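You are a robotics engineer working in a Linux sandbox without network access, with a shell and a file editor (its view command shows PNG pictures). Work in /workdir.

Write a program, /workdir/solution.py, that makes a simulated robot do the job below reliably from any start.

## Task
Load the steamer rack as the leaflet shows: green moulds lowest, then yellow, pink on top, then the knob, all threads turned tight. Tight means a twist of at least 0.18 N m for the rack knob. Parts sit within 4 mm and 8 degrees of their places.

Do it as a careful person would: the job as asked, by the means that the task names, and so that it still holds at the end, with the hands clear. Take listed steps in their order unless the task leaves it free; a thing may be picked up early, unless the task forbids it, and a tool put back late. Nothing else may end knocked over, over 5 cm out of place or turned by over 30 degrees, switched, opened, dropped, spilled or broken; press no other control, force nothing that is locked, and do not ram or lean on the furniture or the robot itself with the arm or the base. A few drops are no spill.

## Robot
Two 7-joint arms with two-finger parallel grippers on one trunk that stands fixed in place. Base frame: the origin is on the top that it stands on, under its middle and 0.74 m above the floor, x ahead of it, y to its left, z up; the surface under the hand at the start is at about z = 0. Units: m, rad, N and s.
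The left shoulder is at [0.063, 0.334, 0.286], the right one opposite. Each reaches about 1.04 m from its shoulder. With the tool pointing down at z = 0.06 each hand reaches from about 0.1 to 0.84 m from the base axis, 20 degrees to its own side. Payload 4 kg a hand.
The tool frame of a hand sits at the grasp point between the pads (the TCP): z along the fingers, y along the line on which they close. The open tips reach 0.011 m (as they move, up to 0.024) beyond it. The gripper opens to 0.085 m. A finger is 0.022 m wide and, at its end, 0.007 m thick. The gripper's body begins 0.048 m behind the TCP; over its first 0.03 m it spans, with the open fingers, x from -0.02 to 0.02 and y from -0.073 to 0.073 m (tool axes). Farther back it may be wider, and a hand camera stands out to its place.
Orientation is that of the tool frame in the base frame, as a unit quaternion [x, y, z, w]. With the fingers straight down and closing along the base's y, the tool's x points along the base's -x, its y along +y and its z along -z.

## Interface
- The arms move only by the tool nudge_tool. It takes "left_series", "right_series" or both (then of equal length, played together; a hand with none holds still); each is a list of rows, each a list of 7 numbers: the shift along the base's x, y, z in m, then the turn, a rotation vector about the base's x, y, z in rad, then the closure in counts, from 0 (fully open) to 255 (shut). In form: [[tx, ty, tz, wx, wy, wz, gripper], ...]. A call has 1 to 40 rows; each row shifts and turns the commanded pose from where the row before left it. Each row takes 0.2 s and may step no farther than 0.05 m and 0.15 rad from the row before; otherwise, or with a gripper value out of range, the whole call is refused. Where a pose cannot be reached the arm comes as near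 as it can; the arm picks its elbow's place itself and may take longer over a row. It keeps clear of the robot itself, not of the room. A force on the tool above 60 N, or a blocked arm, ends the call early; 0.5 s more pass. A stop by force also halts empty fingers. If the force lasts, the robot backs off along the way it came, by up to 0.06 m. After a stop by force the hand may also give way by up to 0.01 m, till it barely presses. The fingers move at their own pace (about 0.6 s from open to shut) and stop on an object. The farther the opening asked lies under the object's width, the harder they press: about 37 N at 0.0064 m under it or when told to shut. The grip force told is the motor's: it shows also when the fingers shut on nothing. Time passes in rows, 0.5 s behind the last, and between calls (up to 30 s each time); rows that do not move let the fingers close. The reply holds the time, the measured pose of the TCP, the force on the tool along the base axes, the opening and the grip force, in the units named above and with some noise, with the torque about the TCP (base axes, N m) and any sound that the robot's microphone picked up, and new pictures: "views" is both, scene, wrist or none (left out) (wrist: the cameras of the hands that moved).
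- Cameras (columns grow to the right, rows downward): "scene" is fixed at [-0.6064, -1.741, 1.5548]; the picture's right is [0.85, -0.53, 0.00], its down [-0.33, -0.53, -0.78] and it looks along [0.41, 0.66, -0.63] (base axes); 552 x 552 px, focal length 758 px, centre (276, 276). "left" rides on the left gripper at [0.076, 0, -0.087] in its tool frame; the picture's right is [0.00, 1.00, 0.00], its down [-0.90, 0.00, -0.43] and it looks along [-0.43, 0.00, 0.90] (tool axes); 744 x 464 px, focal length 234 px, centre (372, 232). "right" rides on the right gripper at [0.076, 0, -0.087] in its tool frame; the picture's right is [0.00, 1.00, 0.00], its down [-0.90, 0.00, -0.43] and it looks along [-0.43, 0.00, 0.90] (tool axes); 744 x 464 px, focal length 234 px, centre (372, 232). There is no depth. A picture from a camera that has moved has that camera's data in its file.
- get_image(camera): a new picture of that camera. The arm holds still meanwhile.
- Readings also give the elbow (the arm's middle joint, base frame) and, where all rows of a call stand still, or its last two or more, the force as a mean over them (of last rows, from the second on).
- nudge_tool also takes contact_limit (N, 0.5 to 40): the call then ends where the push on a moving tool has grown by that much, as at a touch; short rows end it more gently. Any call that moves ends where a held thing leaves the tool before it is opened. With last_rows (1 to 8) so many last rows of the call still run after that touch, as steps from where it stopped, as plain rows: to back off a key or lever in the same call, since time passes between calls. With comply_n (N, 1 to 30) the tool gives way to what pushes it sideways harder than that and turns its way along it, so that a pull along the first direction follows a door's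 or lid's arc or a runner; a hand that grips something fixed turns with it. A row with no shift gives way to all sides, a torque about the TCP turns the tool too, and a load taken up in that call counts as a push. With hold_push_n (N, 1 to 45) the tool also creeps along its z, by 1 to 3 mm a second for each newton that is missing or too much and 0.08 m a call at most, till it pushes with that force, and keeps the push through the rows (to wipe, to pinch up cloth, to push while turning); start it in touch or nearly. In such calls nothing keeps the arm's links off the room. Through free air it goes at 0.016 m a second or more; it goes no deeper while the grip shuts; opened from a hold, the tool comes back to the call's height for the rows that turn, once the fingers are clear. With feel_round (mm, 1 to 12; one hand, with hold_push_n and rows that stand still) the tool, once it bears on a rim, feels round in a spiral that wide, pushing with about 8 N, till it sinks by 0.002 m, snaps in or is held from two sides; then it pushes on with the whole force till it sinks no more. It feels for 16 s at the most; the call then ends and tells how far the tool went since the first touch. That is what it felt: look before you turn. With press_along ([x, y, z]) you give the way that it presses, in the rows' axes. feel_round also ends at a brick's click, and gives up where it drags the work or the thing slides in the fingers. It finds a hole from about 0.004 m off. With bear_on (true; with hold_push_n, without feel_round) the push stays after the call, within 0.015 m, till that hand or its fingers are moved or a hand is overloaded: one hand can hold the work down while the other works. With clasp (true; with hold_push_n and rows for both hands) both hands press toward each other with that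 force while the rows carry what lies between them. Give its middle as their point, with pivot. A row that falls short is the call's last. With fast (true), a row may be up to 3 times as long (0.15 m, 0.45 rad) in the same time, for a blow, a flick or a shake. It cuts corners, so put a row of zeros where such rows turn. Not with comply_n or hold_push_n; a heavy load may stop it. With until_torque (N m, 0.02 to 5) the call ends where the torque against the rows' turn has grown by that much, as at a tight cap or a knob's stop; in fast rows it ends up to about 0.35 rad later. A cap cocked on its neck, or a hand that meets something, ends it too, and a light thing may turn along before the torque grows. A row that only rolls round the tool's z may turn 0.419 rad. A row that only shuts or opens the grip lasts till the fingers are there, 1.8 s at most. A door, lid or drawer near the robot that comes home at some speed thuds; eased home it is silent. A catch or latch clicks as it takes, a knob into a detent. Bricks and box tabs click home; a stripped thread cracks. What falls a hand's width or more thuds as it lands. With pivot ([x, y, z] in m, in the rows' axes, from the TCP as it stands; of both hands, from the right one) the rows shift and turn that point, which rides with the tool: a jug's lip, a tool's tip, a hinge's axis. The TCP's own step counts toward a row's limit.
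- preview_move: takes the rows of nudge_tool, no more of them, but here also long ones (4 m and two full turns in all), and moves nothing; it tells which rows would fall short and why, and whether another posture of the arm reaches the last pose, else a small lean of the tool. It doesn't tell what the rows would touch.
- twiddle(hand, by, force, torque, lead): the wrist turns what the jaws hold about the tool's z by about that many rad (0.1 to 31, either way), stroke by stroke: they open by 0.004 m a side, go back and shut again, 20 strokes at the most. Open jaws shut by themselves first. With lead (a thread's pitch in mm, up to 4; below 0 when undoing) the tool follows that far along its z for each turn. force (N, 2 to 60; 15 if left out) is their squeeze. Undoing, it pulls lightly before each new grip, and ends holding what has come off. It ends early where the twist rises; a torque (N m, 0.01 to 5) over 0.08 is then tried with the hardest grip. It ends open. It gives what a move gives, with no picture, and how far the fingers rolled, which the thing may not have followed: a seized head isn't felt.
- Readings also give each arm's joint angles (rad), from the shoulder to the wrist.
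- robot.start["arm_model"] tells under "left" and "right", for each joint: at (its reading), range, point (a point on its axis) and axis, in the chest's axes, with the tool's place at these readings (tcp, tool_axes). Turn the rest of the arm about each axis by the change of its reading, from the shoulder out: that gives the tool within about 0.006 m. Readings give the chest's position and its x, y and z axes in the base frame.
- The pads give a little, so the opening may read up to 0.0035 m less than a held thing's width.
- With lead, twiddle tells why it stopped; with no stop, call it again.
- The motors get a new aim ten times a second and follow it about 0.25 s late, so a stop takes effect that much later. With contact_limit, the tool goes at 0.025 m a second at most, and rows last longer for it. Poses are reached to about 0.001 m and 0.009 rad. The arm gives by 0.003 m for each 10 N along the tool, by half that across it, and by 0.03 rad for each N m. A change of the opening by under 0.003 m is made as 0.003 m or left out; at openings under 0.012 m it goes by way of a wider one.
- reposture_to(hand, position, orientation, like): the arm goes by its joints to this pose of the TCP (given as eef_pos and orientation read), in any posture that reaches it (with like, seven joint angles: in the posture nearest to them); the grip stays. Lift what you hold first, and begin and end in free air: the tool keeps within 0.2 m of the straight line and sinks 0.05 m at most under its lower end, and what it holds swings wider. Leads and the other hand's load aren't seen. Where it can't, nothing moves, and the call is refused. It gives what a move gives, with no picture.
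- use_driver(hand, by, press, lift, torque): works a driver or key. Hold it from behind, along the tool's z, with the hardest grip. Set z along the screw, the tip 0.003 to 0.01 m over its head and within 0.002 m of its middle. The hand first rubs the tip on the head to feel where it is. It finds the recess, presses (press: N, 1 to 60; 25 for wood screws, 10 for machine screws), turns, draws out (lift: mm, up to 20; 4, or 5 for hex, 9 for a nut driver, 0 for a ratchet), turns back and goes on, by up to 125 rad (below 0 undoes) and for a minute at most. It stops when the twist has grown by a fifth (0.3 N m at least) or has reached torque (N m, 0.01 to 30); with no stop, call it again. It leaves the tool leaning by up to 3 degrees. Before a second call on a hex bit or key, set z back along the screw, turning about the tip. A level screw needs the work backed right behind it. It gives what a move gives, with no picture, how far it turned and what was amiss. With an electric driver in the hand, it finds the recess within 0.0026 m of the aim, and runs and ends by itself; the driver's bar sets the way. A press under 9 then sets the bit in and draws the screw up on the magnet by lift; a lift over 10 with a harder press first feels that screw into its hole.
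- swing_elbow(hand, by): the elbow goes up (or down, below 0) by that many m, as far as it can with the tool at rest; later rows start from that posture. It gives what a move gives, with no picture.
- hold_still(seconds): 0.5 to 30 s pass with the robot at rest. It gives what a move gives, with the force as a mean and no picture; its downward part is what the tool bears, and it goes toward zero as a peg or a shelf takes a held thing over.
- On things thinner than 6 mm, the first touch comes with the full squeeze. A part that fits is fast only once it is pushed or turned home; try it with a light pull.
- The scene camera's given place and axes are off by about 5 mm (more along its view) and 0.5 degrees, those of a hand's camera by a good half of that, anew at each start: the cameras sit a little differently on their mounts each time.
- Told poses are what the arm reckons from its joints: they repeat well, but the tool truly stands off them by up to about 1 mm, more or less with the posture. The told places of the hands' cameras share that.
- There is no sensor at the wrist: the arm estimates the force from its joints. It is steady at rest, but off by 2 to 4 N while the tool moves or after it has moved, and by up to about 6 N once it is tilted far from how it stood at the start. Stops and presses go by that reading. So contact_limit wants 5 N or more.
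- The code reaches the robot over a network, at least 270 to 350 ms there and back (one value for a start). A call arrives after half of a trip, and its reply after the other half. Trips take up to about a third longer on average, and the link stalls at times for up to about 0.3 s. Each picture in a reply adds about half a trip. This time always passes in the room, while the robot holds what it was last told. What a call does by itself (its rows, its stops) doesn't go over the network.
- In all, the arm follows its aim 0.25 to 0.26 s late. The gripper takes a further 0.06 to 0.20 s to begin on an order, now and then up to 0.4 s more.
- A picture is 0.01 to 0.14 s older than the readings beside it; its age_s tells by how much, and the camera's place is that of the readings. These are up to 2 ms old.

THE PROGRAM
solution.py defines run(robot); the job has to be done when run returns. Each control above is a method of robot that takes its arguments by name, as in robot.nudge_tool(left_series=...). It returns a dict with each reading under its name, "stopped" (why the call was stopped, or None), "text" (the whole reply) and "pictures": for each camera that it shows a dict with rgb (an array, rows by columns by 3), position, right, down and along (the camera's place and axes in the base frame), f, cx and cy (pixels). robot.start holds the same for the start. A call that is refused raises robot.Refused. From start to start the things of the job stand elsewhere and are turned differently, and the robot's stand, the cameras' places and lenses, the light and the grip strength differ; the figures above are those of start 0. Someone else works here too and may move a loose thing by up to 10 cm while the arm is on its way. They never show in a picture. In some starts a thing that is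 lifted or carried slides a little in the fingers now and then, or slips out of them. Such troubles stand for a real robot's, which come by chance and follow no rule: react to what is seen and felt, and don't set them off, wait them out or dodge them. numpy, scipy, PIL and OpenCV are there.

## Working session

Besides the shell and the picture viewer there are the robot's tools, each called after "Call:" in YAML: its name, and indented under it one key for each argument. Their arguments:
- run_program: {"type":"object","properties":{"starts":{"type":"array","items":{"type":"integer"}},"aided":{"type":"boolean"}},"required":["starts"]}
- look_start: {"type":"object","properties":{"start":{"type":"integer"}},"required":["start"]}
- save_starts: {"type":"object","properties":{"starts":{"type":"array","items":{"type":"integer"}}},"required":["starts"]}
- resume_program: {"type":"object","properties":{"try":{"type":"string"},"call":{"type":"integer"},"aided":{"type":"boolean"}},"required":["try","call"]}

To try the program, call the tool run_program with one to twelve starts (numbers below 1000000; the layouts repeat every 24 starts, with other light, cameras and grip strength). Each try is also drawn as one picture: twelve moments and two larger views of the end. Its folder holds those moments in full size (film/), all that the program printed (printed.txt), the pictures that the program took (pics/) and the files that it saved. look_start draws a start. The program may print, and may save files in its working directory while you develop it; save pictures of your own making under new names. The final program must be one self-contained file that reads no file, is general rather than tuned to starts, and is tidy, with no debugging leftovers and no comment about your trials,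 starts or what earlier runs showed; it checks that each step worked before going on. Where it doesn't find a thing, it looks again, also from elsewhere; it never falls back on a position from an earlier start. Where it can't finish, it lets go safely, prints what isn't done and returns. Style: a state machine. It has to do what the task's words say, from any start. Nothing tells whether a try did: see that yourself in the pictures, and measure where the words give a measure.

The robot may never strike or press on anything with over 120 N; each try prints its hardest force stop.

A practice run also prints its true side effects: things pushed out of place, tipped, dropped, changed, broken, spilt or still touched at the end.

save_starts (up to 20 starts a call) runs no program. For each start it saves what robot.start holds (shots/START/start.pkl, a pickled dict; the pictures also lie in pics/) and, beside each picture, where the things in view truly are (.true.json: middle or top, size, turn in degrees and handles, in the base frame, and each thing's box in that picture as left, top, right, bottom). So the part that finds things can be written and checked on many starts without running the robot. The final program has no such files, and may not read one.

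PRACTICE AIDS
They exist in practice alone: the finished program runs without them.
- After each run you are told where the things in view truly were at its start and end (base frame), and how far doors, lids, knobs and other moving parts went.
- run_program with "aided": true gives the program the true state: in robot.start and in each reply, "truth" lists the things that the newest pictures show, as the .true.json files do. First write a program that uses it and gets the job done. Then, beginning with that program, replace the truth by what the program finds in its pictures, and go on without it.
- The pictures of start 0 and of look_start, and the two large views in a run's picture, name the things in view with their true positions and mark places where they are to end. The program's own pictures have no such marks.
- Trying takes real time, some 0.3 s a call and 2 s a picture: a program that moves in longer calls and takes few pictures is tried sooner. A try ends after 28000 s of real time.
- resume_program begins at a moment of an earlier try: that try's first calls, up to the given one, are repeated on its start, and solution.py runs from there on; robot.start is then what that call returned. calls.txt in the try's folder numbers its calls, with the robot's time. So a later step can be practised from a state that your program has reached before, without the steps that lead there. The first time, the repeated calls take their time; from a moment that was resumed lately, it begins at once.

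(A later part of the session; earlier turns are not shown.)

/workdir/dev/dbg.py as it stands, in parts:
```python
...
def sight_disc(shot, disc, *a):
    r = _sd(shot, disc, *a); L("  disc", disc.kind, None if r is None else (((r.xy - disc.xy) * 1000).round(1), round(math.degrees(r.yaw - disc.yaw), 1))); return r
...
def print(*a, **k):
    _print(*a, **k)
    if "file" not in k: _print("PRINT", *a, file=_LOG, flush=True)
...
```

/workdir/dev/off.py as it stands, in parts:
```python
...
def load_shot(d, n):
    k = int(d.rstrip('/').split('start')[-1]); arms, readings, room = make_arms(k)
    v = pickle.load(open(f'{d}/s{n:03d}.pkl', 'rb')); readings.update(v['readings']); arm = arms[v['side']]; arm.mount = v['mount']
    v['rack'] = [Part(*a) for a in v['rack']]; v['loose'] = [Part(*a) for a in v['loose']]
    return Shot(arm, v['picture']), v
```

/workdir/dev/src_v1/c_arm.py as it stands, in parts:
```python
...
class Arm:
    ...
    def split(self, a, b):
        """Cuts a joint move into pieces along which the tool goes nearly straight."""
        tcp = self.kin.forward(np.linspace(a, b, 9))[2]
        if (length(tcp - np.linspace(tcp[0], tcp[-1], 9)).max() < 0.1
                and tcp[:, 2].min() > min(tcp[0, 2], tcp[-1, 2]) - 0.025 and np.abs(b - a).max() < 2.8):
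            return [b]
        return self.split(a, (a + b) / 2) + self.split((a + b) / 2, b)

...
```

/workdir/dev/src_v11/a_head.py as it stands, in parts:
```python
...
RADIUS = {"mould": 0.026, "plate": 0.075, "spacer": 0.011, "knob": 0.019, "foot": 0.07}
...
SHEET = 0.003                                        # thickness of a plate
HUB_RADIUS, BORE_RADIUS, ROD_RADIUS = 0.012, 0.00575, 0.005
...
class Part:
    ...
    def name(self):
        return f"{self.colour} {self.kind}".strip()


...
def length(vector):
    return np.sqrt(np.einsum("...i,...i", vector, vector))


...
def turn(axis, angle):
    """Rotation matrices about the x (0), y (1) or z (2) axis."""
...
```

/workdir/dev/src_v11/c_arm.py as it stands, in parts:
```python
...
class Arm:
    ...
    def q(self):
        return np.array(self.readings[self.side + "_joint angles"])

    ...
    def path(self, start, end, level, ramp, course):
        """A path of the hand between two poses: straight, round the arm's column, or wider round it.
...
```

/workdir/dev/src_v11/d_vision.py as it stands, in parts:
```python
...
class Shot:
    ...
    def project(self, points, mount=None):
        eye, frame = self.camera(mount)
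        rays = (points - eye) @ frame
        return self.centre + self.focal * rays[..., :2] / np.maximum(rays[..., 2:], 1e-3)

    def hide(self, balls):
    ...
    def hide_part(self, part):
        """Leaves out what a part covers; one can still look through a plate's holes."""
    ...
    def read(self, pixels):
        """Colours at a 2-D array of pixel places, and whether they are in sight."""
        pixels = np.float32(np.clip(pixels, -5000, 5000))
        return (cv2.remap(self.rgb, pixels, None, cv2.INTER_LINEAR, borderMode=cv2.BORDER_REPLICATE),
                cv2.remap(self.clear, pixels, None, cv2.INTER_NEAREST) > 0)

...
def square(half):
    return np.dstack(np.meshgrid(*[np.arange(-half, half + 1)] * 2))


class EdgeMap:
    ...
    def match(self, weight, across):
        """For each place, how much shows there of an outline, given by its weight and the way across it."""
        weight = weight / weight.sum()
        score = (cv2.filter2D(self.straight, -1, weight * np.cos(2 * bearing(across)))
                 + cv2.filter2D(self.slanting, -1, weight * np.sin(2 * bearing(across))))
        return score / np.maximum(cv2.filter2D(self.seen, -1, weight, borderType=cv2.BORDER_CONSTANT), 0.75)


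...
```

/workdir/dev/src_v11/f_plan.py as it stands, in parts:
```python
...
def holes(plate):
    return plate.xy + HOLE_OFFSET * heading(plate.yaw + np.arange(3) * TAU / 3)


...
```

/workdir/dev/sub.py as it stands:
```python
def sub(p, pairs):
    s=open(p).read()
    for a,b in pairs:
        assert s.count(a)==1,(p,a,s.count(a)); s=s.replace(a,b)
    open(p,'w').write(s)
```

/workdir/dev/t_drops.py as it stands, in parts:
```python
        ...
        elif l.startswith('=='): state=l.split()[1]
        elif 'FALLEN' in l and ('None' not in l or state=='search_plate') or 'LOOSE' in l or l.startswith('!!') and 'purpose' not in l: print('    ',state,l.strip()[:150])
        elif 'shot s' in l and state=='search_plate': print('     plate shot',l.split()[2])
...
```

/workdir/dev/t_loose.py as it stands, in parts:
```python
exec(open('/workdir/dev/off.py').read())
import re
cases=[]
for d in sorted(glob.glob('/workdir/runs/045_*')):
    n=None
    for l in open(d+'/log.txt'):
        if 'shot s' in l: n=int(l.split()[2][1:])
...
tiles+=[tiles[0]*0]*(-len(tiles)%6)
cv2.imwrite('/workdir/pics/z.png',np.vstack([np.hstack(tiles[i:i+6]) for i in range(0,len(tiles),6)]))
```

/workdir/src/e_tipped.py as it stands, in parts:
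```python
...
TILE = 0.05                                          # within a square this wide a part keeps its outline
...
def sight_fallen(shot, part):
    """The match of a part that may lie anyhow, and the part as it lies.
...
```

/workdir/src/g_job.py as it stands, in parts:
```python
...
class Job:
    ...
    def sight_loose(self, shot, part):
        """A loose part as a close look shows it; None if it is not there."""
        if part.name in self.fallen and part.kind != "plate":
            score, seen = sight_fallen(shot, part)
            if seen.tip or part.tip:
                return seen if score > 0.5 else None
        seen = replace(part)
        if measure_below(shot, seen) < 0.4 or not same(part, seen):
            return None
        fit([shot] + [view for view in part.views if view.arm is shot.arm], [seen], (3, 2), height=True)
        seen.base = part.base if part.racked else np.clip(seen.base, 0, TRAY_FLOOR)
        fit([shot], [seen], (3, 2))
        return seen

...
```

```bash
cd /workdir && export OMP_NUM_THREADS=1 && cat > dev/t_plate.py <<'EOF'
exec(open('/workdir/dev/off.py').read())
import re
tiles=[]
for d in sorted(glob.glob('/workdir/runs/045_*')):
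    state=''; n=None
    for l in open(d+'/log.txt'):
        if l.startswith('=='): state=l.split()[1]
        if 'shot s' in l: n=int(l.split()[2][1:])
        m=re.match(r'\s+FALLEN (.*?) (None|\(.*)',l)
        if m and state=='search_plate':
            shot,v=load_shot(d,n); name=m[1]
            plate=[p for p in v['rack'] if p.kind=='plate'][-1]; tier=v['rack'][v['rack'].index(plate)+1:]
            filled=[length(holes(plate)-p.xy).argmin() for p in tier if p.kind=='mould']
            seen=sight_disc(shot,plate,filled,False)
            if not seen: print(d[-3:],n,'no disc'); continue
            spin=turn(2,seen.yaw-plate.yaw)[:2,:2]
            for p in tier: p.xy=seen.xy+spin@(p.xy-plate.xy)
            plate=seen
            for p in tier: shot.hide_part(p)
            shot.hide([(*plate.xy,z,HUB_RADIUS) for z in (plate.base,plate.top)])
            *colour,kind=name.split(); places=TILE*square(6).reshape(-1,2)
            g=[Part(kind,plate.xy+o,plate.base+SHEET,colour=''.join(colour)) for o in places[length(places)<RADIUS['plate']]]
            res=sorted((sight_fallen(shot,x) for x in g),key=lambda e:-e[0]); s,p=res[0]
            T=[(round(float(length(np.array(t['centre'][:2])-plate.xy)),3),t['centre'],t['tilt']) for t in v['truth'] if t['name'].replace(' cake','').endswith(name) and length(np.array(t['centre'][:2])-plate.xy)<.1 and not any(length(np.array(t['centre'][:2])-q.xy)<.006 for q in tier)]
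            print(d[-3:],n,name,'%.2f'%s,'r %.3f'%length(p.xy-plate.xy),p.xy,round(math.degrees(p.tip)),'TRUTH',T)
            if T and s<.6:
                c=shot.project(np.r_[plate.xy,plate.base]); im=cv2.getRectSubPix(np.uint8(np.clip(shot.rgb*(.6+.4*shot.clear[...,None]),0,255)),(230,230),tuple(map(float,c)))
                im=cv2.resize(im[...,::-1],None,fx=1.5,fy=1.5); cv2.putText(im,f'{d[-3:]} {n} {s:.2f}',(3,14),0,.5,(0,255,255),1); tiles.append(im)
tiles+=[tiles[0]*0]*(-len(tiles)%4)
cv2.imwrite('/workdir/pics/z.png',np.vstack([np.hstack(tiles[i:i+4]) for i in range(0,len(tiles),4)]))
EOF
rm -f pics/z.png; time python dev/t_plate.py | cut -c1-220
```

```text
227 12 green mould 0.45 r 0.053 [ 0.339 -0.154] 62 TRUTH []
227 32 spacer 0.49 r 0.050 [ 0.311 -0.112] 90 TRUTH [(0.05, [0.312, -0.113, 0.047], 90)]
227 43 spacer 0.73 r 0.067 [ 0.324 -0.1  ] 90 TRUTH [(0.036, [0.3, -0.123, 0.048], 90), (0.068, [0.325, -0.101, 0.047], 90)]
227 45 spacer 0.82 r 0.069 [ 0.326 -0.101] 90 TRUTH [(0.033, [0.299, -0.126, 0.048], 90), (0.068, [0.326, -0.102, 0.047], 90)]
227 47 spacer 0.77 r 0.067 [ 0.325 -0.102] 90 TRUTH [(0.032, [0.299, -0.127, 0.048], 90), (0.068, [0.326, -0.102, 0.047], 90)]
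227 49 spacer 0.74 r 0.068 [ 0.326 -0.102] 90 TRUTH [(0.032, [0.299, -0.128, 0.048], 90), (0.067, [0.326, -0.103, 0.047], 90)]
227 51 spacer 0.77 r 0.068 [ 0.326 -0.102] 90 TRUTH [(0.03, [0.298, -0.129, 0.048], 90), (0.067, [0.326, -0.103, 0.047], 90)]
227 53 spacer 0.72 r 0.068 [ 0.327 -0.104] 90 TRUTH [(0.028, [0.298, -0.132, 0.048], 90), (0.068, [0.328, -0.104, 0.047], 90)]
228 32 yellow mould 0.42 r 0.053 [ 0.277 -0.046] 62 TRUTH []
228 42 yellow mould 0.49 r 0.052 [ 0.264 -0.039] 62 TRUTH []
229 11 green mould 0.46 r 0.053 [0.472 0.005] 62 TRUTH []
229 14 green mould 0.46 r 0.053 [0.472 0.005] 62 TRUTH []
229 17 green mould 0.57 r 0.070 [ 0.478 -0.028] 180 TRUTH [(0.066, [0.476, -0.025, 0.05], 4)]
232 12 green mould 0.73 r 0.064 [ 0.357 -0.239] 0 TRUTH [(0.062, [0.356, -0.238, 0.05], 4)]
232 17 green mould 0.40 r 0.052 [ 0.282 -0.158] 62 TRUTH []
232 20 green mould 0.49 r 0.107 [ 0.38 -0.13] 90 TRUTH []
232 27 green mould 0.46 r 0.052 [ 0.259 -0.231] 62 TRUTH []
232 30 green mould 0.47 r 0.052 [ 0.259 -0.231] 62 TRUTH []
232 35 green mould 0.47 r 0.052 [ 0.259 -0.232] 62 TRUTH []
232 38 green mould 0.58 r 0.105 [ 0.379 -0.13 ] 0 TRUTH []
232 42 green mould 0.47 r 0.052 [ 0.26  -0.232] 62 TRUTH []
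232 45 green mould 0.59 r 0.105 [ 0.379 -0.13 ] 0 TRUTH []
234 18 green mould 0.48 r 0.083 [ 0.361 -0.03 ] 90 TRUTH []
234 33 yellow mould 0.49 r 0.053 [0.28  0.076] 62 TRUTH []
234 36 yellow mould 0.83 r 0.067 [0.356 0.068] 0 TRUTH [(0.069, [0.357, 0.069, 0.096], 4)]
234 42 yellow mould 0.48 r 0.052 [ 0.282 -0.02 ] 62 TRUTH []
234 47 yellow mould 0.60 r 0.049 [ 0.283 -0.015] 62 TRUTH [(0.04, [0.286, -0.007, 0.095], 63)]
234 60 yellow mould 0.39 r 0.052 [ 0.326 -0.019] 62 TRUTH []
234 69 yellow mould 0.42 r 0.038 [0.323 0.062] 0 TRUTH []
237 11 green mould 0.79 r 0.052 [ 0.331 -0.193] 0 TRUTH [(0.054, [0.333, -0.194, 0.051], 4)]
237 19 green mould 0.36 r 0.052 [ 0.272 -0.2  ] 62 TRUTH [(0.097, [0.328, -0.247, 0.033], 66)]
237 25 green mould 0.36 r 0.052 [ 0.295 -0.207] 62 TRUTH []
237 39 spacer 0.35 r 0.031 [ 0.305 -0.126] 0 TRUTH [(0.023, [0.297, -0.132, 0.055], 48)]
237 56 yellow mould 0.50 r 0.053 [ 0.295 -0.208] 62 TRUTH [(0.095, [0.369, -0.218, 0.025], 76)]
239 11 green mould 0.67 r 0.048 [ 0.406 -0.068] 180 TRUTH [(0.048, [0.408, -0.069, 0.044], 46)]
239 14 green mould 0.71 r 0.043 [ 0.409 -0.064] 0 TRUTH [(0.048, [0.408, -0.069, 0.044], 46)]
239 16 green mould 0.68 r 0.056 [ 0.462 -0.066] 0 TRUTH [(0.056, [0.463, -0.065, 0.051], 4)]
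239 30 green mould 0.35 r 0.038 [ 0.399 -0.053] 90 TRUTH []
239 38 green mould 0.37 r 0.051 [ 0.4   -0.071] 62 TRUTH []
240 40 yellow mould 0.45 r 0.053 [ 0.297 -0.126] 62 TRUTH []
240 47 yellow mould 0.45 r 0.053 [ 0.242 -0.196] 62 TRUTH []
240 51 yellow mould 0.40 r 0.052 [ 0.297 -0.121] 62 TRUTH []
240 56 yellow mould 0.43 r 0.052 [ 0.297 -0.121] 62 TRUTH []
real	3m9.422s
user	3m7.628s
sys	0m0.233s
```

View /workdir/pics/z.png

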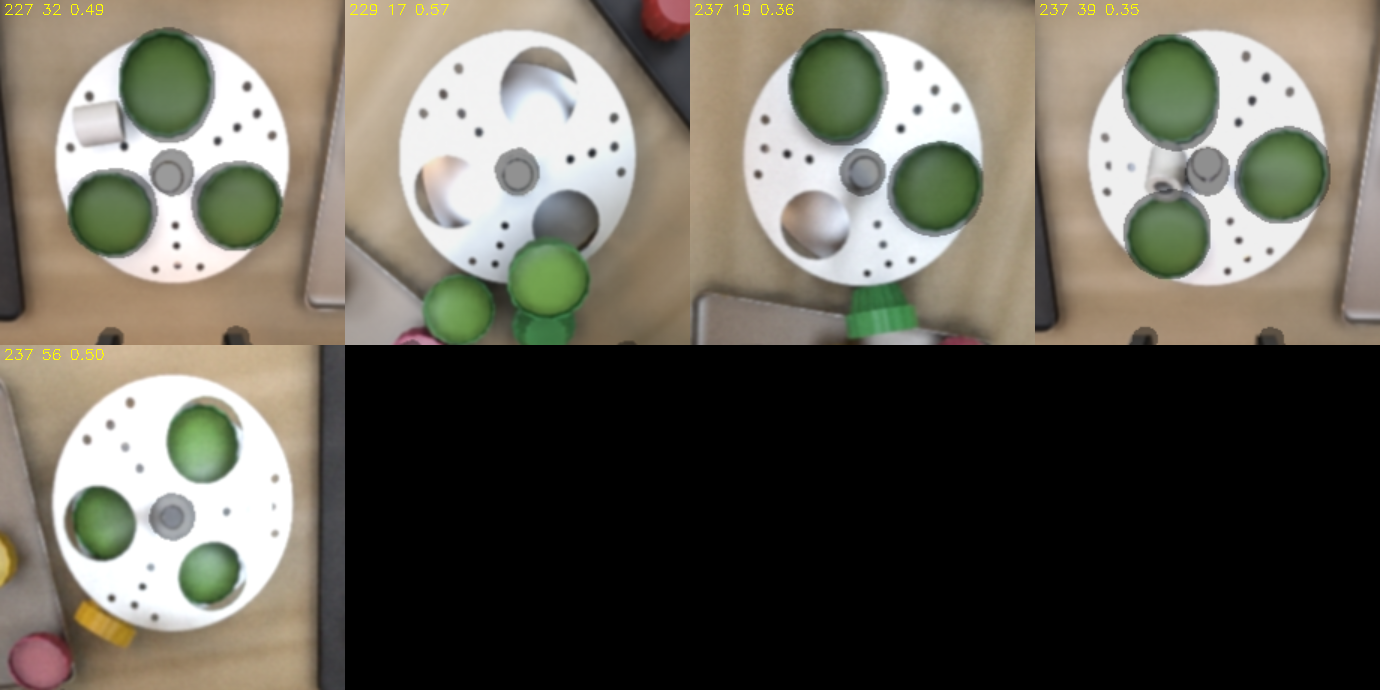

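```bash
cd /workdir && export OMP_NUM_THREADS=1 && python - <<'EOF'
import sys; sys.path.insert(0,'dev')
from sub import sub
sub('src/g_job.py',[("                return seen if score > 0.5 else None\n","                return seen if score > (0.5 if seen.lying else 0.4) else None\n")])
EOF
cat src/*.py > solution.py && python dev/unused.py; awk 'length>125{print FILENAME": "FNR": "length}' solution.py; python -c "import ast;ast.parse(open('solution.py').read())"; wc -l solution.py; cat dev/par.sh; cat src/c_arm.py
```

```text
undefined set()
long []
2094 solution.py
#!/bin/bash
# par.sh out args... : dry runs on two cores
export OMP_NUM_THREADS=1; out=$1; shift; printf '%s\n' "$@" | xargs -P2 -n1 timeout ${TMO:-280} python3 /workdir/dev/sim.py > $out 2>&1; sort -n $out
# ------------------------------------------------------------------------------- moving an arm

ARM_MARGIN = 0.012                                   # least distance of a link from anything
JOINT_MARGIN = 0.22                                  # least angle left to a joint limit
LEAST_AGILITY = 0.055
BOLD = 0.3                                           # the ease by which margins are cut where there is no other way
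MOST_LEEWAY = 0.32                                   # and by which they give, when the arm has strayed from its plan
AMPLE = 0.7                                          # more ease than this is no better
SWING_COST = 0.04
CRUISE = ROD_TOP + 0.055                             # the empty hand travels at least this high
COURSES = ("round", "wide", "straight")
PARKING = {"left": ((0.28, 0.5), (0.34, 0.29), (0.27, 0.3)), "right": ((0.13, -0.61), (0.1, -0.56))}

STRIDE = np.array([0.14, 0.14, 0.06, 0.75, 0.3])     # the longest leg of a detour
DETOUR_BOUNDS = (-0.1, -0.7, 0.17, -np.inf, -0.3), (0.52, 0.55, 0.36, np.inf, 1.0)


@dataclass
class Reach:
    """Postures that the arm can be in at the end of some legs.  Each has what it costs to get
    there, the number of the posture that it set out from, and the elbow's rise before each leg."""
    q: np.ndarray
    cost: np.ndarray
    origin: np.ndarray
    rises: np.ndarray

    @classmethod
    def of(cls, q, cost=0.0):
        q = np.atleast_2d(q)
        return cls(q, np.zeros(len(q)) + cost, np.arange(len(q)), np.zeros((len(q), 0)))

    def take(self, which):
        return Reach(self.q[which], self.cost[which], self.origin[which], self.rises[which])

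    def thinned(self):
        """Without the postures that are close to a cheaper one."""
        kept, left = [], np.argsort(self.cost)
        while len(left):
            kept.append(left[0])
            left = left[length(self.q[left] - self.q[left[0]]) > 0.14]
        return self.take(kept)


@dataclass
class Aim:
    """A pose for the empty hand, the legs that are to follow, and the postures there that allow them."""
    pose: np.ndarray
    onward: list
    postures: np.ndarray
    cost: float
    purpose: object = None


@dataclass
class Way:
    aim: Aim
    legs: list
    cost: float


def apart(postures, others):
    """How far each posture is from each of the others; the joints that carry the arm count most."""
    weights = (1.5, 4, 0.7, 2.5, 0.3, 0.5, 0.2)
    return cdist(postures * weights, others * weights)


def most_novel(postures, known, count):
    """The numbers of those postures that are most unlike the known ones and each other."""
    novelty, chosen = apart(postures, known).min(1), []
    while len(chosen) < min(count, len(postures)):
        chosen.append(novelty.argmax())
        novelty = np.minimum(novelty, apart(postures, postures[chosen[-1:]])[:, 0])
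    return chosen


def legs_of(path):
    """Cuts a path of the hand into short legs, between which the elbow may be swung."""
    poses = resample(path, 0.035, 0.15)
    cuts = np.linspace(0, len(poses) - 1, math.ceil((len(poses) - 1) / 5) + 1).round().astype(int)
    return [poses[a:b + 1] for a, b in zip(cuts, cuts[1:])]


def upright_midway(path):
    """The same path with the hand held upright in its middle, where it then rolls more easily."""
    return np.c_[path[:, :4], path[:, 4] * np.clip(np.abs(np.linspace(-2.5, 2.5, len(path))) - 1, 0, 1)]


def strain(ease):
    return np.maximum(AMPLE - ease, 0) ** 2


def legs_between(poses):
    return [resample(ends, 0.035, 0.15) for ends in zip(poses, poses[1:])]


class Detours:
    """A tree of routes for the empty hand, which branch out from the postures of some aims.

    They unwind a joint, or bring the elbow over the top of its circle, which no swing does."""

    def __init__(self, arm, aims, posts):
        self.arm, self.posts = arm, posts
        self.aims = [aim for aim in aims for _ in aim.postures]
        self.routes = [aim.pose[None] for aim in self.aims]
        self.q, self.cost = np.vstack([aim.postures for aim in aims]), np.array([aim.cost for aim in self.aims])
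        self.staleness = np.zeros(len(self.q))

    def grow(self, wanted):
        """Adds random legs to the routes that end near the wanted postures or in new ground."""
        arm, posts, draw = self.arm, self.posts, self.arm.draw
        parents = np.argsort(self.staleness)[:25]
        self.staleness[parents] += 0.5
        reach = Reach.of(self.q[parents], self.cost[parents])
        least = arm.outset(reach, posts) if len(self.q) < 50 else 0.05
        reach = arm.swung(reach, posts, least, 0)
        reach = reach.take(draw.integers(len(reach.q), size=600))
        starts = np.array([self.routes[k][-1] for k in parents[reach.origin]])
        ends = np.clip(starts + STRIDE * draw.uniform(-1, 1, starts.shape), *DETOUR_BOUNDS)
        reach, free = arm.followed(reach, np.linspace(starts, ends, 6), posts, least)
        kept = np.flatnonzero(free)[most_novel(reach.q[free], self.q, 90)]
        kept = kept[arm.passes(np.linspace(starts[kept], ends[kept], 12), posts)]
        reach = reach.take(kept)
        self.aims += [self.aims[k] for k in parents[reach.origin]]
        self.routes += [np.vstack([self.routes[k], end]) for k, end in zip(parents[reach.origin], ends[kept])]
        self.staleness = np.r_[self.staleness, apart(reach.q, wanted).min(1) - 3 * apart(reach.q, self.q).min(1)]
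        self.q, self.cost = np.vstack([self.q, reach.q]), np.r_[self.cost, reach.cost]
        return np.arange(len(self.q) - len(kept), len(self.q))


class Arm:
    """One arm: its readings, its clearance in the room, and its moves.

    The hand goes exactly along the rows that it is given, while the elbow drifts along.  The shelf
    is too low for the elbow, so it is swung aside, with the hand at rest, wherever that is needed."""

    def __init__(self, robot, side, readings, room):
        self.robot, self.side, self.readings, self.room = robot, side, readings, room
        self.kin = Kinematics(robot.start["arm_model"][side], np.array(robot.start["chest position"]))
        self.column = (*self.kin.shoulder[:2], 0.05, 0, 0.34)
        self.housing = (*self.kin.shoulder[:2], 0.08, 0.18, 0.34)      # of the shoulder, whichever way it is turned
        self.other = None
        self.aim = self.position, self.axes          # the commanded pose
        self.closure = 0
        self.mount = np.zeros(6)                     # the camera's true place on its mount
        self.boldness = 0.0                          # of the way that it is on
        self.shunned = []                            # grips that have not worked
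        self.draw = np.random.default_rng(0)

    @property
    def q(self):
        return np.array(self.readings[self.side + "_joint angles"])

    @property
    def position(self):
        return np.array(self.readings[self.side + "_eef_pos"])

    @property
    def axes(self):
        return Rotation.from_quat(self.readings[self.side + "_orientation"]).as_matrix()

    @property
    def opening(self):
        return self.readings[self.side + "_opening"]

    @property
    def pose(self):
        """The commanded pose as (x, y, z, azimuth, tilt)."""
        position, axes = self.aim
        azimuth = bearing(axes[:, 1]) - math.pi / 2
        return np.r_[position, azimuth, math.atan2(-axes[:2, 2] @ heading(azimuth), -axes[2, 2])]

    @property
    def grip_force(self):
        return self.readings[self.side + "_finger_force"]

    def holds(self, width):
        return self.grip_force > 2 and abs(self.opening - width) < 0.008

    # -- clearance

    def outline(self):
        """A few balls that cover the whole arm as it stands now."""
        links, tcp, tool = self.kin.links(self.q)
        hand = np.vstack([WRIST_BALLS, BRACKET_BALLS, (0, 0.035, -0.06, 0.045), (0, -0.035, -0.06, 0.045),
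                          (0, 0, -0.01, 0.055)])
        return np.vstack([links, carried(hand, tcp, tool)])

    def surroundings_gap(self, balls, posts):
        return np.minimum.reduce([self.room.gap(balls), ball_gap(balls, self.other.outline()),
                                  post_gap(balls, [self.column, self.other.column, self.other.housing, *posts])])

    def eases(self, q, posts):
        """How freely each joint and each piece of arm and wrist stands in these postures.

        Below 0 a margin is broken."""
        valid = np.isfinite(q).all(-1)
        links, tcp, tool = self.kin.links(q[valid])
        wrist = carried(WRIST_BALLS, tcp, tool)
        gaps = np.minimum(
            self.surroundings_gap(np.concatenate([links, wrist], -2), [post for post in posts if post[4] > 0.1]),
            np.c_[links[..., 2] - links[..., 3] - Room.CLUTTER, ball_gap(wrist, links[:, :3])])
        slack = self.kin.slack(q[valid]) - JOINT_MARGIN
        untangled = np.minimum(slack[:, [2, 4]].min(1) / 1.4, AMPLE + q[valid, 1] * self.kin.sense[1])
        eases = np.full(valid.shape + (9 + gaps.shape[1],), -10.0)
        eases[valid] = np.c_[slack / 0.25, np.maximum(untangled, 0.2),
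                             (self.kin.agility(q[valid]) - LEAST_AGILITY) / 0.06, (gaps - ARM_MARGIN) / 0.03]
        return eases + self.boldness

    def standing_ease(self, poses, posts):
        """The ease at each pose with the best place of the elbow, however the rolling joints are wound."""
        return np.delete(self.eases(self.kin.postures(poses), posts), [0, 2, 4, 6, 7], -1).min(-1).max(-1)

    def hand_gap(self, poses, opening, posts, load=()):
        """The clearance of the fingers, and of what they hold, at each pose."""
        balls = np.vstack([finger_balls(opening), BRACKET_BALLS, *load])
        return self.surroundings_gap(carried(balls, poses[..., :3], tool_axes(poses)), posts).min(-1)

    # -- planning

    def aim_at(self, pose, onward, cost, posts, purpose=None):
        """The aim, if any posture at this pose lets the arm go on along the legs."""
        q = self.kin.postures(pose[None])[0]
        q = np.vstack([q, q * (1, -1, 1, 1, 1, 1, 1) + (math.pi, 0, math.pi, 0, 0, 0, 0)])
        if self.q[5] * self.kin.sense[5] < 0:        # the wrist is bent the other way
            q = np.vstack([q, q * (1, 1, 1, 1, 1, -1, 1) + (0, 0, 0, 0, math.pi, 0, math.pi)])
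        q = wrap(q[self.eases(wrap(q), posts).min(-1) >= 0])
        end = len(q) and self.rehearse(Reach.of(q), onward, posts)
        return Aim(pose, onward, q[np.unique(end.origin)], cost, purpose) if end else None

    def outset(self, reach, posts):
        """The least eases for the first legs: what stands too tight may stay so, but get no worse."""
        return np.minimum(self.eases(reach.q, posts).max(0) - 0.05, 0)

    def swung(self, reach, posts, least, leeway):
        """These postures, and all that a swing of the elbow leads to."""
        q = self.kin.swings(reach.q, leeway)[1:]
        eases, rises = self.eases(q, posts), self.kin.elbow_height(q) - self.kin.elbow_height(reach.q)
        costs = (SWING_COST * (1 + (np.abs(rises) < 0.02)) + 0.1 * np.abs(rises)
                 + 0.2 * np.maximum.accumulate(strain(eases.min(-1))))
        worth = np.logical_and.accumulate((eases >= least).all(-1)) & (np.abs(rises) > 0.012)
        before, none = reach.take(np.r_[np.arange(len(reach.q)), np.nonzero(worth)[2]]), 0 * reach.cost
        return Reach(np.vstack([reach.q, q[worth]]), before.cost + np.r_[none, costs[worth]], before.origin,
                     np.column_stack([before.rises, np.r_[none, rises[worth]]]))

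    def followed(self, reach, leg, posts, least):
        """Where a leg takes these postures, and which of them have room all along it."""
        track = self.kin.follow(reach.q, leg)
        eases = self.eases(track, posts)
        return (replace(reach, q=track[-1], cost=reach.cost + 0.005 * len(leg) + strain(eases.min(-1)).mean(0)),
                (eases >= least).all((0, 2)))

    def rehearse(self, reach, legs, posts, leeway=0.0):
        """Plays legs through on the model, with every swing before each; None if there is no way."""
        outset = self.outset(reach, posts)
        for count, leg in enumerate(legs):
            least = np.minimum(outset * (count < 2), -leeway)
            reach, free = self.followed(self.swung(reach, posts, least, leeway).thinned(), leg, posts, least)
            if not free.any():
                return None
            reach = reach.take(free)
        return reach

    def bearing_change(self, start, end):
        """By how much the arm turns about its column between two places."""
        return bearing(end[:2] - self.kin.shoulder[:2]) - bearing(start[:2] - self.kin.shoulder[:2])

    def winding(self, twist):
        """About how far the last joint turns, if the hand is turned by this much against the arm."""
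        return -self.kin.sense[6] * twist

    def path(self, start, end, level, ramp, course):
        """A path of the hand between two poses: straight, round the arm's column, or wider round it.

        Over the share `ramp` of the way at each end the hand goes to and from the level."""
        share = np.linspace(0, 1, 10)
        path = start + share[:, None] * (end - start)
        if course != "straight":
            column = self.kin.shoulder[:2]
            radius = np.interp(share, (0, 1), length(path[[0, -1], :2] - column))
            radius += 0.09 * np.sin(math.pi * share) * (course == "wide")
            angle = bearing(start[:2] - column) + share * self.bearing_change(start, end)
            path[:, :2] = column + radius[:, None] * heading(angle)
        path[:, 2] = np.interp(share, (0, ramp, 1 - ramp, 1), (start[2], level, level, end[2])) if ramp else level
        return np.vstack([start, path, end])

    def passes(self, paths, posts):
        """Whether the empty hand has room along these paths, given by their poses along the first axis."""
        least = min(ARM_MARGIN, self.hand_gap(self.pose, self.opening, posts) - 0.002)
        return self.hand_gap(paths, self.opening, posts).min(0) >= least

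    def plain_paths(self, start, end, posts, least_ease):
        """Those of the usual paths between two poses that seem to have room for the empty hand."""
        for ramp in (1 / 3, 0):
            for course in COURSES:
                path = self.path(start, end, max(CRUISE, (start[2] + end[2]) / 2), ramp, course)
                rolling = abs(end[3] - start[3] - self.bearing_change(start, end)) > 1 and min(start[4], end[4]) > 0.2
                for path in (upright_midway(path), path) if rolling else (path,):
                    if (self.passes(resample(path, 0.015, 0.1), posts)
                            and self.standing_ease(path[2:-2], posts).min() >= least_ease):
                        yield path

    def completed(self, q, route, return_route, aim, posts):
        """The way along a route that ends in this posture, plainly on to the end of the aim's
        return route, with the wrist going either way round, and back along that."""
        reach, start, target = Reach.of(q), route[-1], return_route[-1]
        before, after = legs_between(route), legs_between(return_route[::-1])
        unturned = start[3] + self.bearing_change(start, target)
        rolls = {by: abs(q[6] + self.winding(by)) for by in wrap(target[3] - unturned) + TAU * np.arange(-1, 2)}
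        for by in sorted((by for by in rolls if rolls[by] < 3.8), key=rolls.get):
            end = np.r_[target[:3], unturned + by, target[4]]
            paths = self.plain_paths(start, end, posts, self.outset(reach, posts).min())
            for path in islice(paths, 1 if before or after else 3):
                there = self.rehearse(reach, legs_of(path), posts)
                done = there and self.rehearse(there, after + aim.onward, posts)
                if done:
                    return Way(aim, before + legs_of(path) + after, aim.cost + done.cost.min() + 0.1 * len(before))
                if there:
                    break
        return None

    def detour_to(self, aims, posts, patience):
        """Grows routes from the arm and from the aims in turn, and tries to join those that come close."""
        out, back = Detours(self, [Aim(self.pose, [], self.q[None], 0.0)], posts), Detours(self, aims, posts)
        for count in range(patience):
            outs = np.arange(len(out.q)) if count % 2 else out.grow(back.q)
            backs = back.grow(out.q) if count % 2 else np.arange(len(back.q))
            gaps = apart(out.q[outs], back.q[backs])
            guess = np.where(gaps < 2, gaps + 0.3 * (out.cost[outs, None] + back.cost[backs]), np.inf)
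            for _ in range(3):
                if np.isfinite(guess).any():
                    row, column = np.unravel_index(guess.argmin(), guess.shape)
                    guess[row], guess[:, column], i, k = np.inf, np.inf, outs[row], backs[column]
                    way = self.completed(out.q[i], out.routes[i], back.routes[k], back.aims[k], posts)
                    if way:
                        return way
        return None

    def way_to(self, aims, posts, patience):
        """The cheapest way found to one of these aims, which come the likeliest first; or None."""
        tried, ways = [], []
        for aim in aims:
            tried.append(aim)
            ways += filter(None, [self.completed(self.q, self.pose[None], aim.pose[None], aim, posts)])
            if ways and min(way.cost for way in ways) < aim.cost + 0.8 + 0.3 * len(tried):
                break
        if tried and not ways:
            return self.detour_to(tried, posts, patience)
        return min(ways, key=lambda way: way.cost, default=None)

    # -- moves

    def call(self, control, **arguments):
        try:
            self.readings.update(control(**arguments))
        except self.robot.Refused as refusal:
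            raise Trouble(f"the {self.side} arm refused a move: {refusal}") from refusal
        for line in self.readings["text"].splitlines():
            if "leant on" in line:
                print(line)
        if self.readings["stopped"]:
            self.aim = self.position, self.axes
        return self.readings["stopped"]

    def rows(self, poses):
        positions = np.vstack([self.aim[0], poses[:, :3]])
        axes = np.concatenate([self.aim[1][None], tool_axes(poses)])
        turns = Rotation.from_matrix(axes[1:] @ transposed(axes[:-1])).as_rotvec()
        return [[*map(float, row), self.closure] for row in np.hstack([np.diff(positions, axis=0), turns])]

    def glide(self, *corners, step=0.03, swing=0.13, **options):
        """Moves the tool through these poses; gives the reason if it was stopped on the way."""
        corners = np.vstack([self.pose, *corners])
        corners[:, 3] = np.unwrap(corners[:, 3])
        poses = resample(corners, step, swing, ease=True)[1:]
        for piece in np.array_split(poses, math.ceil(len(poses) / 40)):
            rows = self.rows(piece)
            self.aim = piece[-1, :3], tool_axes(piece[-1])
            stopped = self.call(self.robot.nudge_tool, **{self.side + "_series": rows}, **options)
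            if stopped:
                return stopped
        return None

    def move(self, *corners, **options):
        """A glide through free air, which has to arrive."""
        stopped = self.glide(*corners, **options)
        if stopped or length(self.position - self.aim[0]) > 0.006:
            self.aim = self.position, self.axes
            raise Trouble(f"the {self.side} hand did not arrive: {stopped or 'it fell short'}")

    def swing(self, rise):
        before = self.q
        stopped = self.call(self.robot.swing_elbow, hand=self.side, by=float(rise + math.copysign(0.003, rise)))
        if stopped or length(self.q - before) < 0.025:
            raise Trouble(f"the {self.side} elbow did not swing: {stopped or 'it fell short'}")

    def go(self, legs, posts, ahead=()):
        """Goes along these legs, and leaves the elbow where it is needed for the legs ahead."""
        legs, swings = list(legs), 0
        while legs or ahead:
            leeways = np.linspace(0, MOST_LEEWAY - self.boldness / 2, 3)
            tries = (self.rehearse(Reach.of(self.q), [*legs, *ahead], posts, leeway) for leeway in leeways)
            reach = next(filter(None, tries), None)
            if reach is None or swings > 4:
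                raise Trouble(f"the {self.side} arm has no room to go on")
            rises = reach.rises[(reach.cost + 0.05 * swings * (reach.rises[:, 0] != 0)).argmin()]
            if rises[0]:
                self.swing(rises[0])
                swings += 1
            elif legs:
                count = min(np.r_[np.flatnonzero(rises), len(legs), 4])
                self.move(*(leg[1:] for leg in legs[:count]))
                legs, swings = legs[count:], 0
            else:
                break

    def set_opening(self, opening):
        self.closure = int(np.clip(round(255 * (1 - opening / FULLY_OPEN)), 0, 255))
        self.call(self.robot.nudge_tool, **{self.side + "_series": [[0.0] * 6 + [self.closure]]})

    def grip(self, width, squeeze):
        """Shuts the fingers on a thing this wide, and a little further if they press only feebly."""
        self.set_opening(width - squeeze)
        if self.holds(width) and self.grip_force < 12:
            self.set_opening(width - squeeze - 0.004)

    def rise(self, posts):
        """Lifts the hand straight up, clear of the parts round it."""
        pose = self.pose
        top = max([Room.CLUTTER] + [top for x, y, radius, _, top in posts if length(pose[:2] - (x, y)) < radius + 0.08])
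        if pose[2] < top + 0.04:
            self.glide(raised(pose, top + 0.04 - pose[2]), contact_limit=15)

    def shot(self):
        return Shot(self, self.robot.get_image(camera=self.side)["pictures"][self.side])

    # -- places to stand

    def stand_at(self, poses, posts, dislike, patience):
        """Takes the empty hand to the least disliked of these poses that it finds a way to."""
        for self.boldness in (0.0, BOLD):
            gap = self.hand_gap(poses, self.opening, posts)
            ease = np.minimum(self.standing_ease(poses, posts), (gap - ARM_MARGIN) / 0.03)
            order = [k for k in np.argsort(dislike + 2 * strain(ease)) if ease[k] >= 0]
            aims = (self.aim_at(poses[k], [], dislike[k], posts) for k in order[:6])
            way = self.way_to(filter(None, aims), posts, patience)
            if way:
                self.go(way.legs, posts)
                return
        raise Trouble(f"the {self.side} arm finds no way to where it should stand")

    def stand_over(self, eye, azimuth, posts):
        """Brings the camera to this point, looking down, with the hand near this azimuth."""
        poses = np.array([(0, 0, 0, azimuth + by, tilt) for by in np.arange(12) * TAU / 12 for tilt in (0.1, 0.3)])
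        poses[:, :3] = eye - tool_axes(poses) @ CAMERA
        self.stand_at(poses, posts, np.abs(wrap(poses[:, 3] - azimuth)), 40)

    def stand_beside(self, point, bearings, posts):
        """Brings the camera to where it sees this point slantwise, from about one of these bearings."""
        choices = np.array(list(product(bearings, (0, 0.35, -0.35), (math.pi / 2, -math.pi / 2))))
        ways, azimuths = choices[:, :2].sum(1), choices.sum(1)
        poses = np.c_[0.18 * heading(ways), 0 * ways, azimuths, 0 * ways] + (*point[:2], point[2] + 0.19, 0, 0.25)
        poses[:, :3] -= tool_axes(poses) @ CAMERA
        self.stand_at(poses, posts, np.abs(choices[:, 1]) + 0.5 * np.abs(wrap(azimuths - self.pose[3])), 40)

    def park(self, posts):
        """Folds the arm away to its own side of the table."""
        places = np.array(PARKING[self.side])
        if length(places - self.position[:2]).min() > 0.02 or self.position[2] < CRUISE - 0.02:
            start = self.pose
            poses = np.array([(*place, CRUISE, start[3] + self.bearing_change(start, place) + by, 0)
                              for place in places for by in (0, 0.7, -0.7, 1.4, -1.4)])
            self.stand_at(poses, posts, 0.1 * np.arange(len(poses)), 150)
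```

```bash
cd /workdir && cp solution.py dev/final_v2.py && rm -rf dev/src_v12 && cp -r src dev/src_v12 && md5sum solution.py && grep -n "truth\|open(\|pickle\|TODO\|debug" solution.py
```

```text
be5b00aca861051b5ffc6ea61e32029c  solution.py
```

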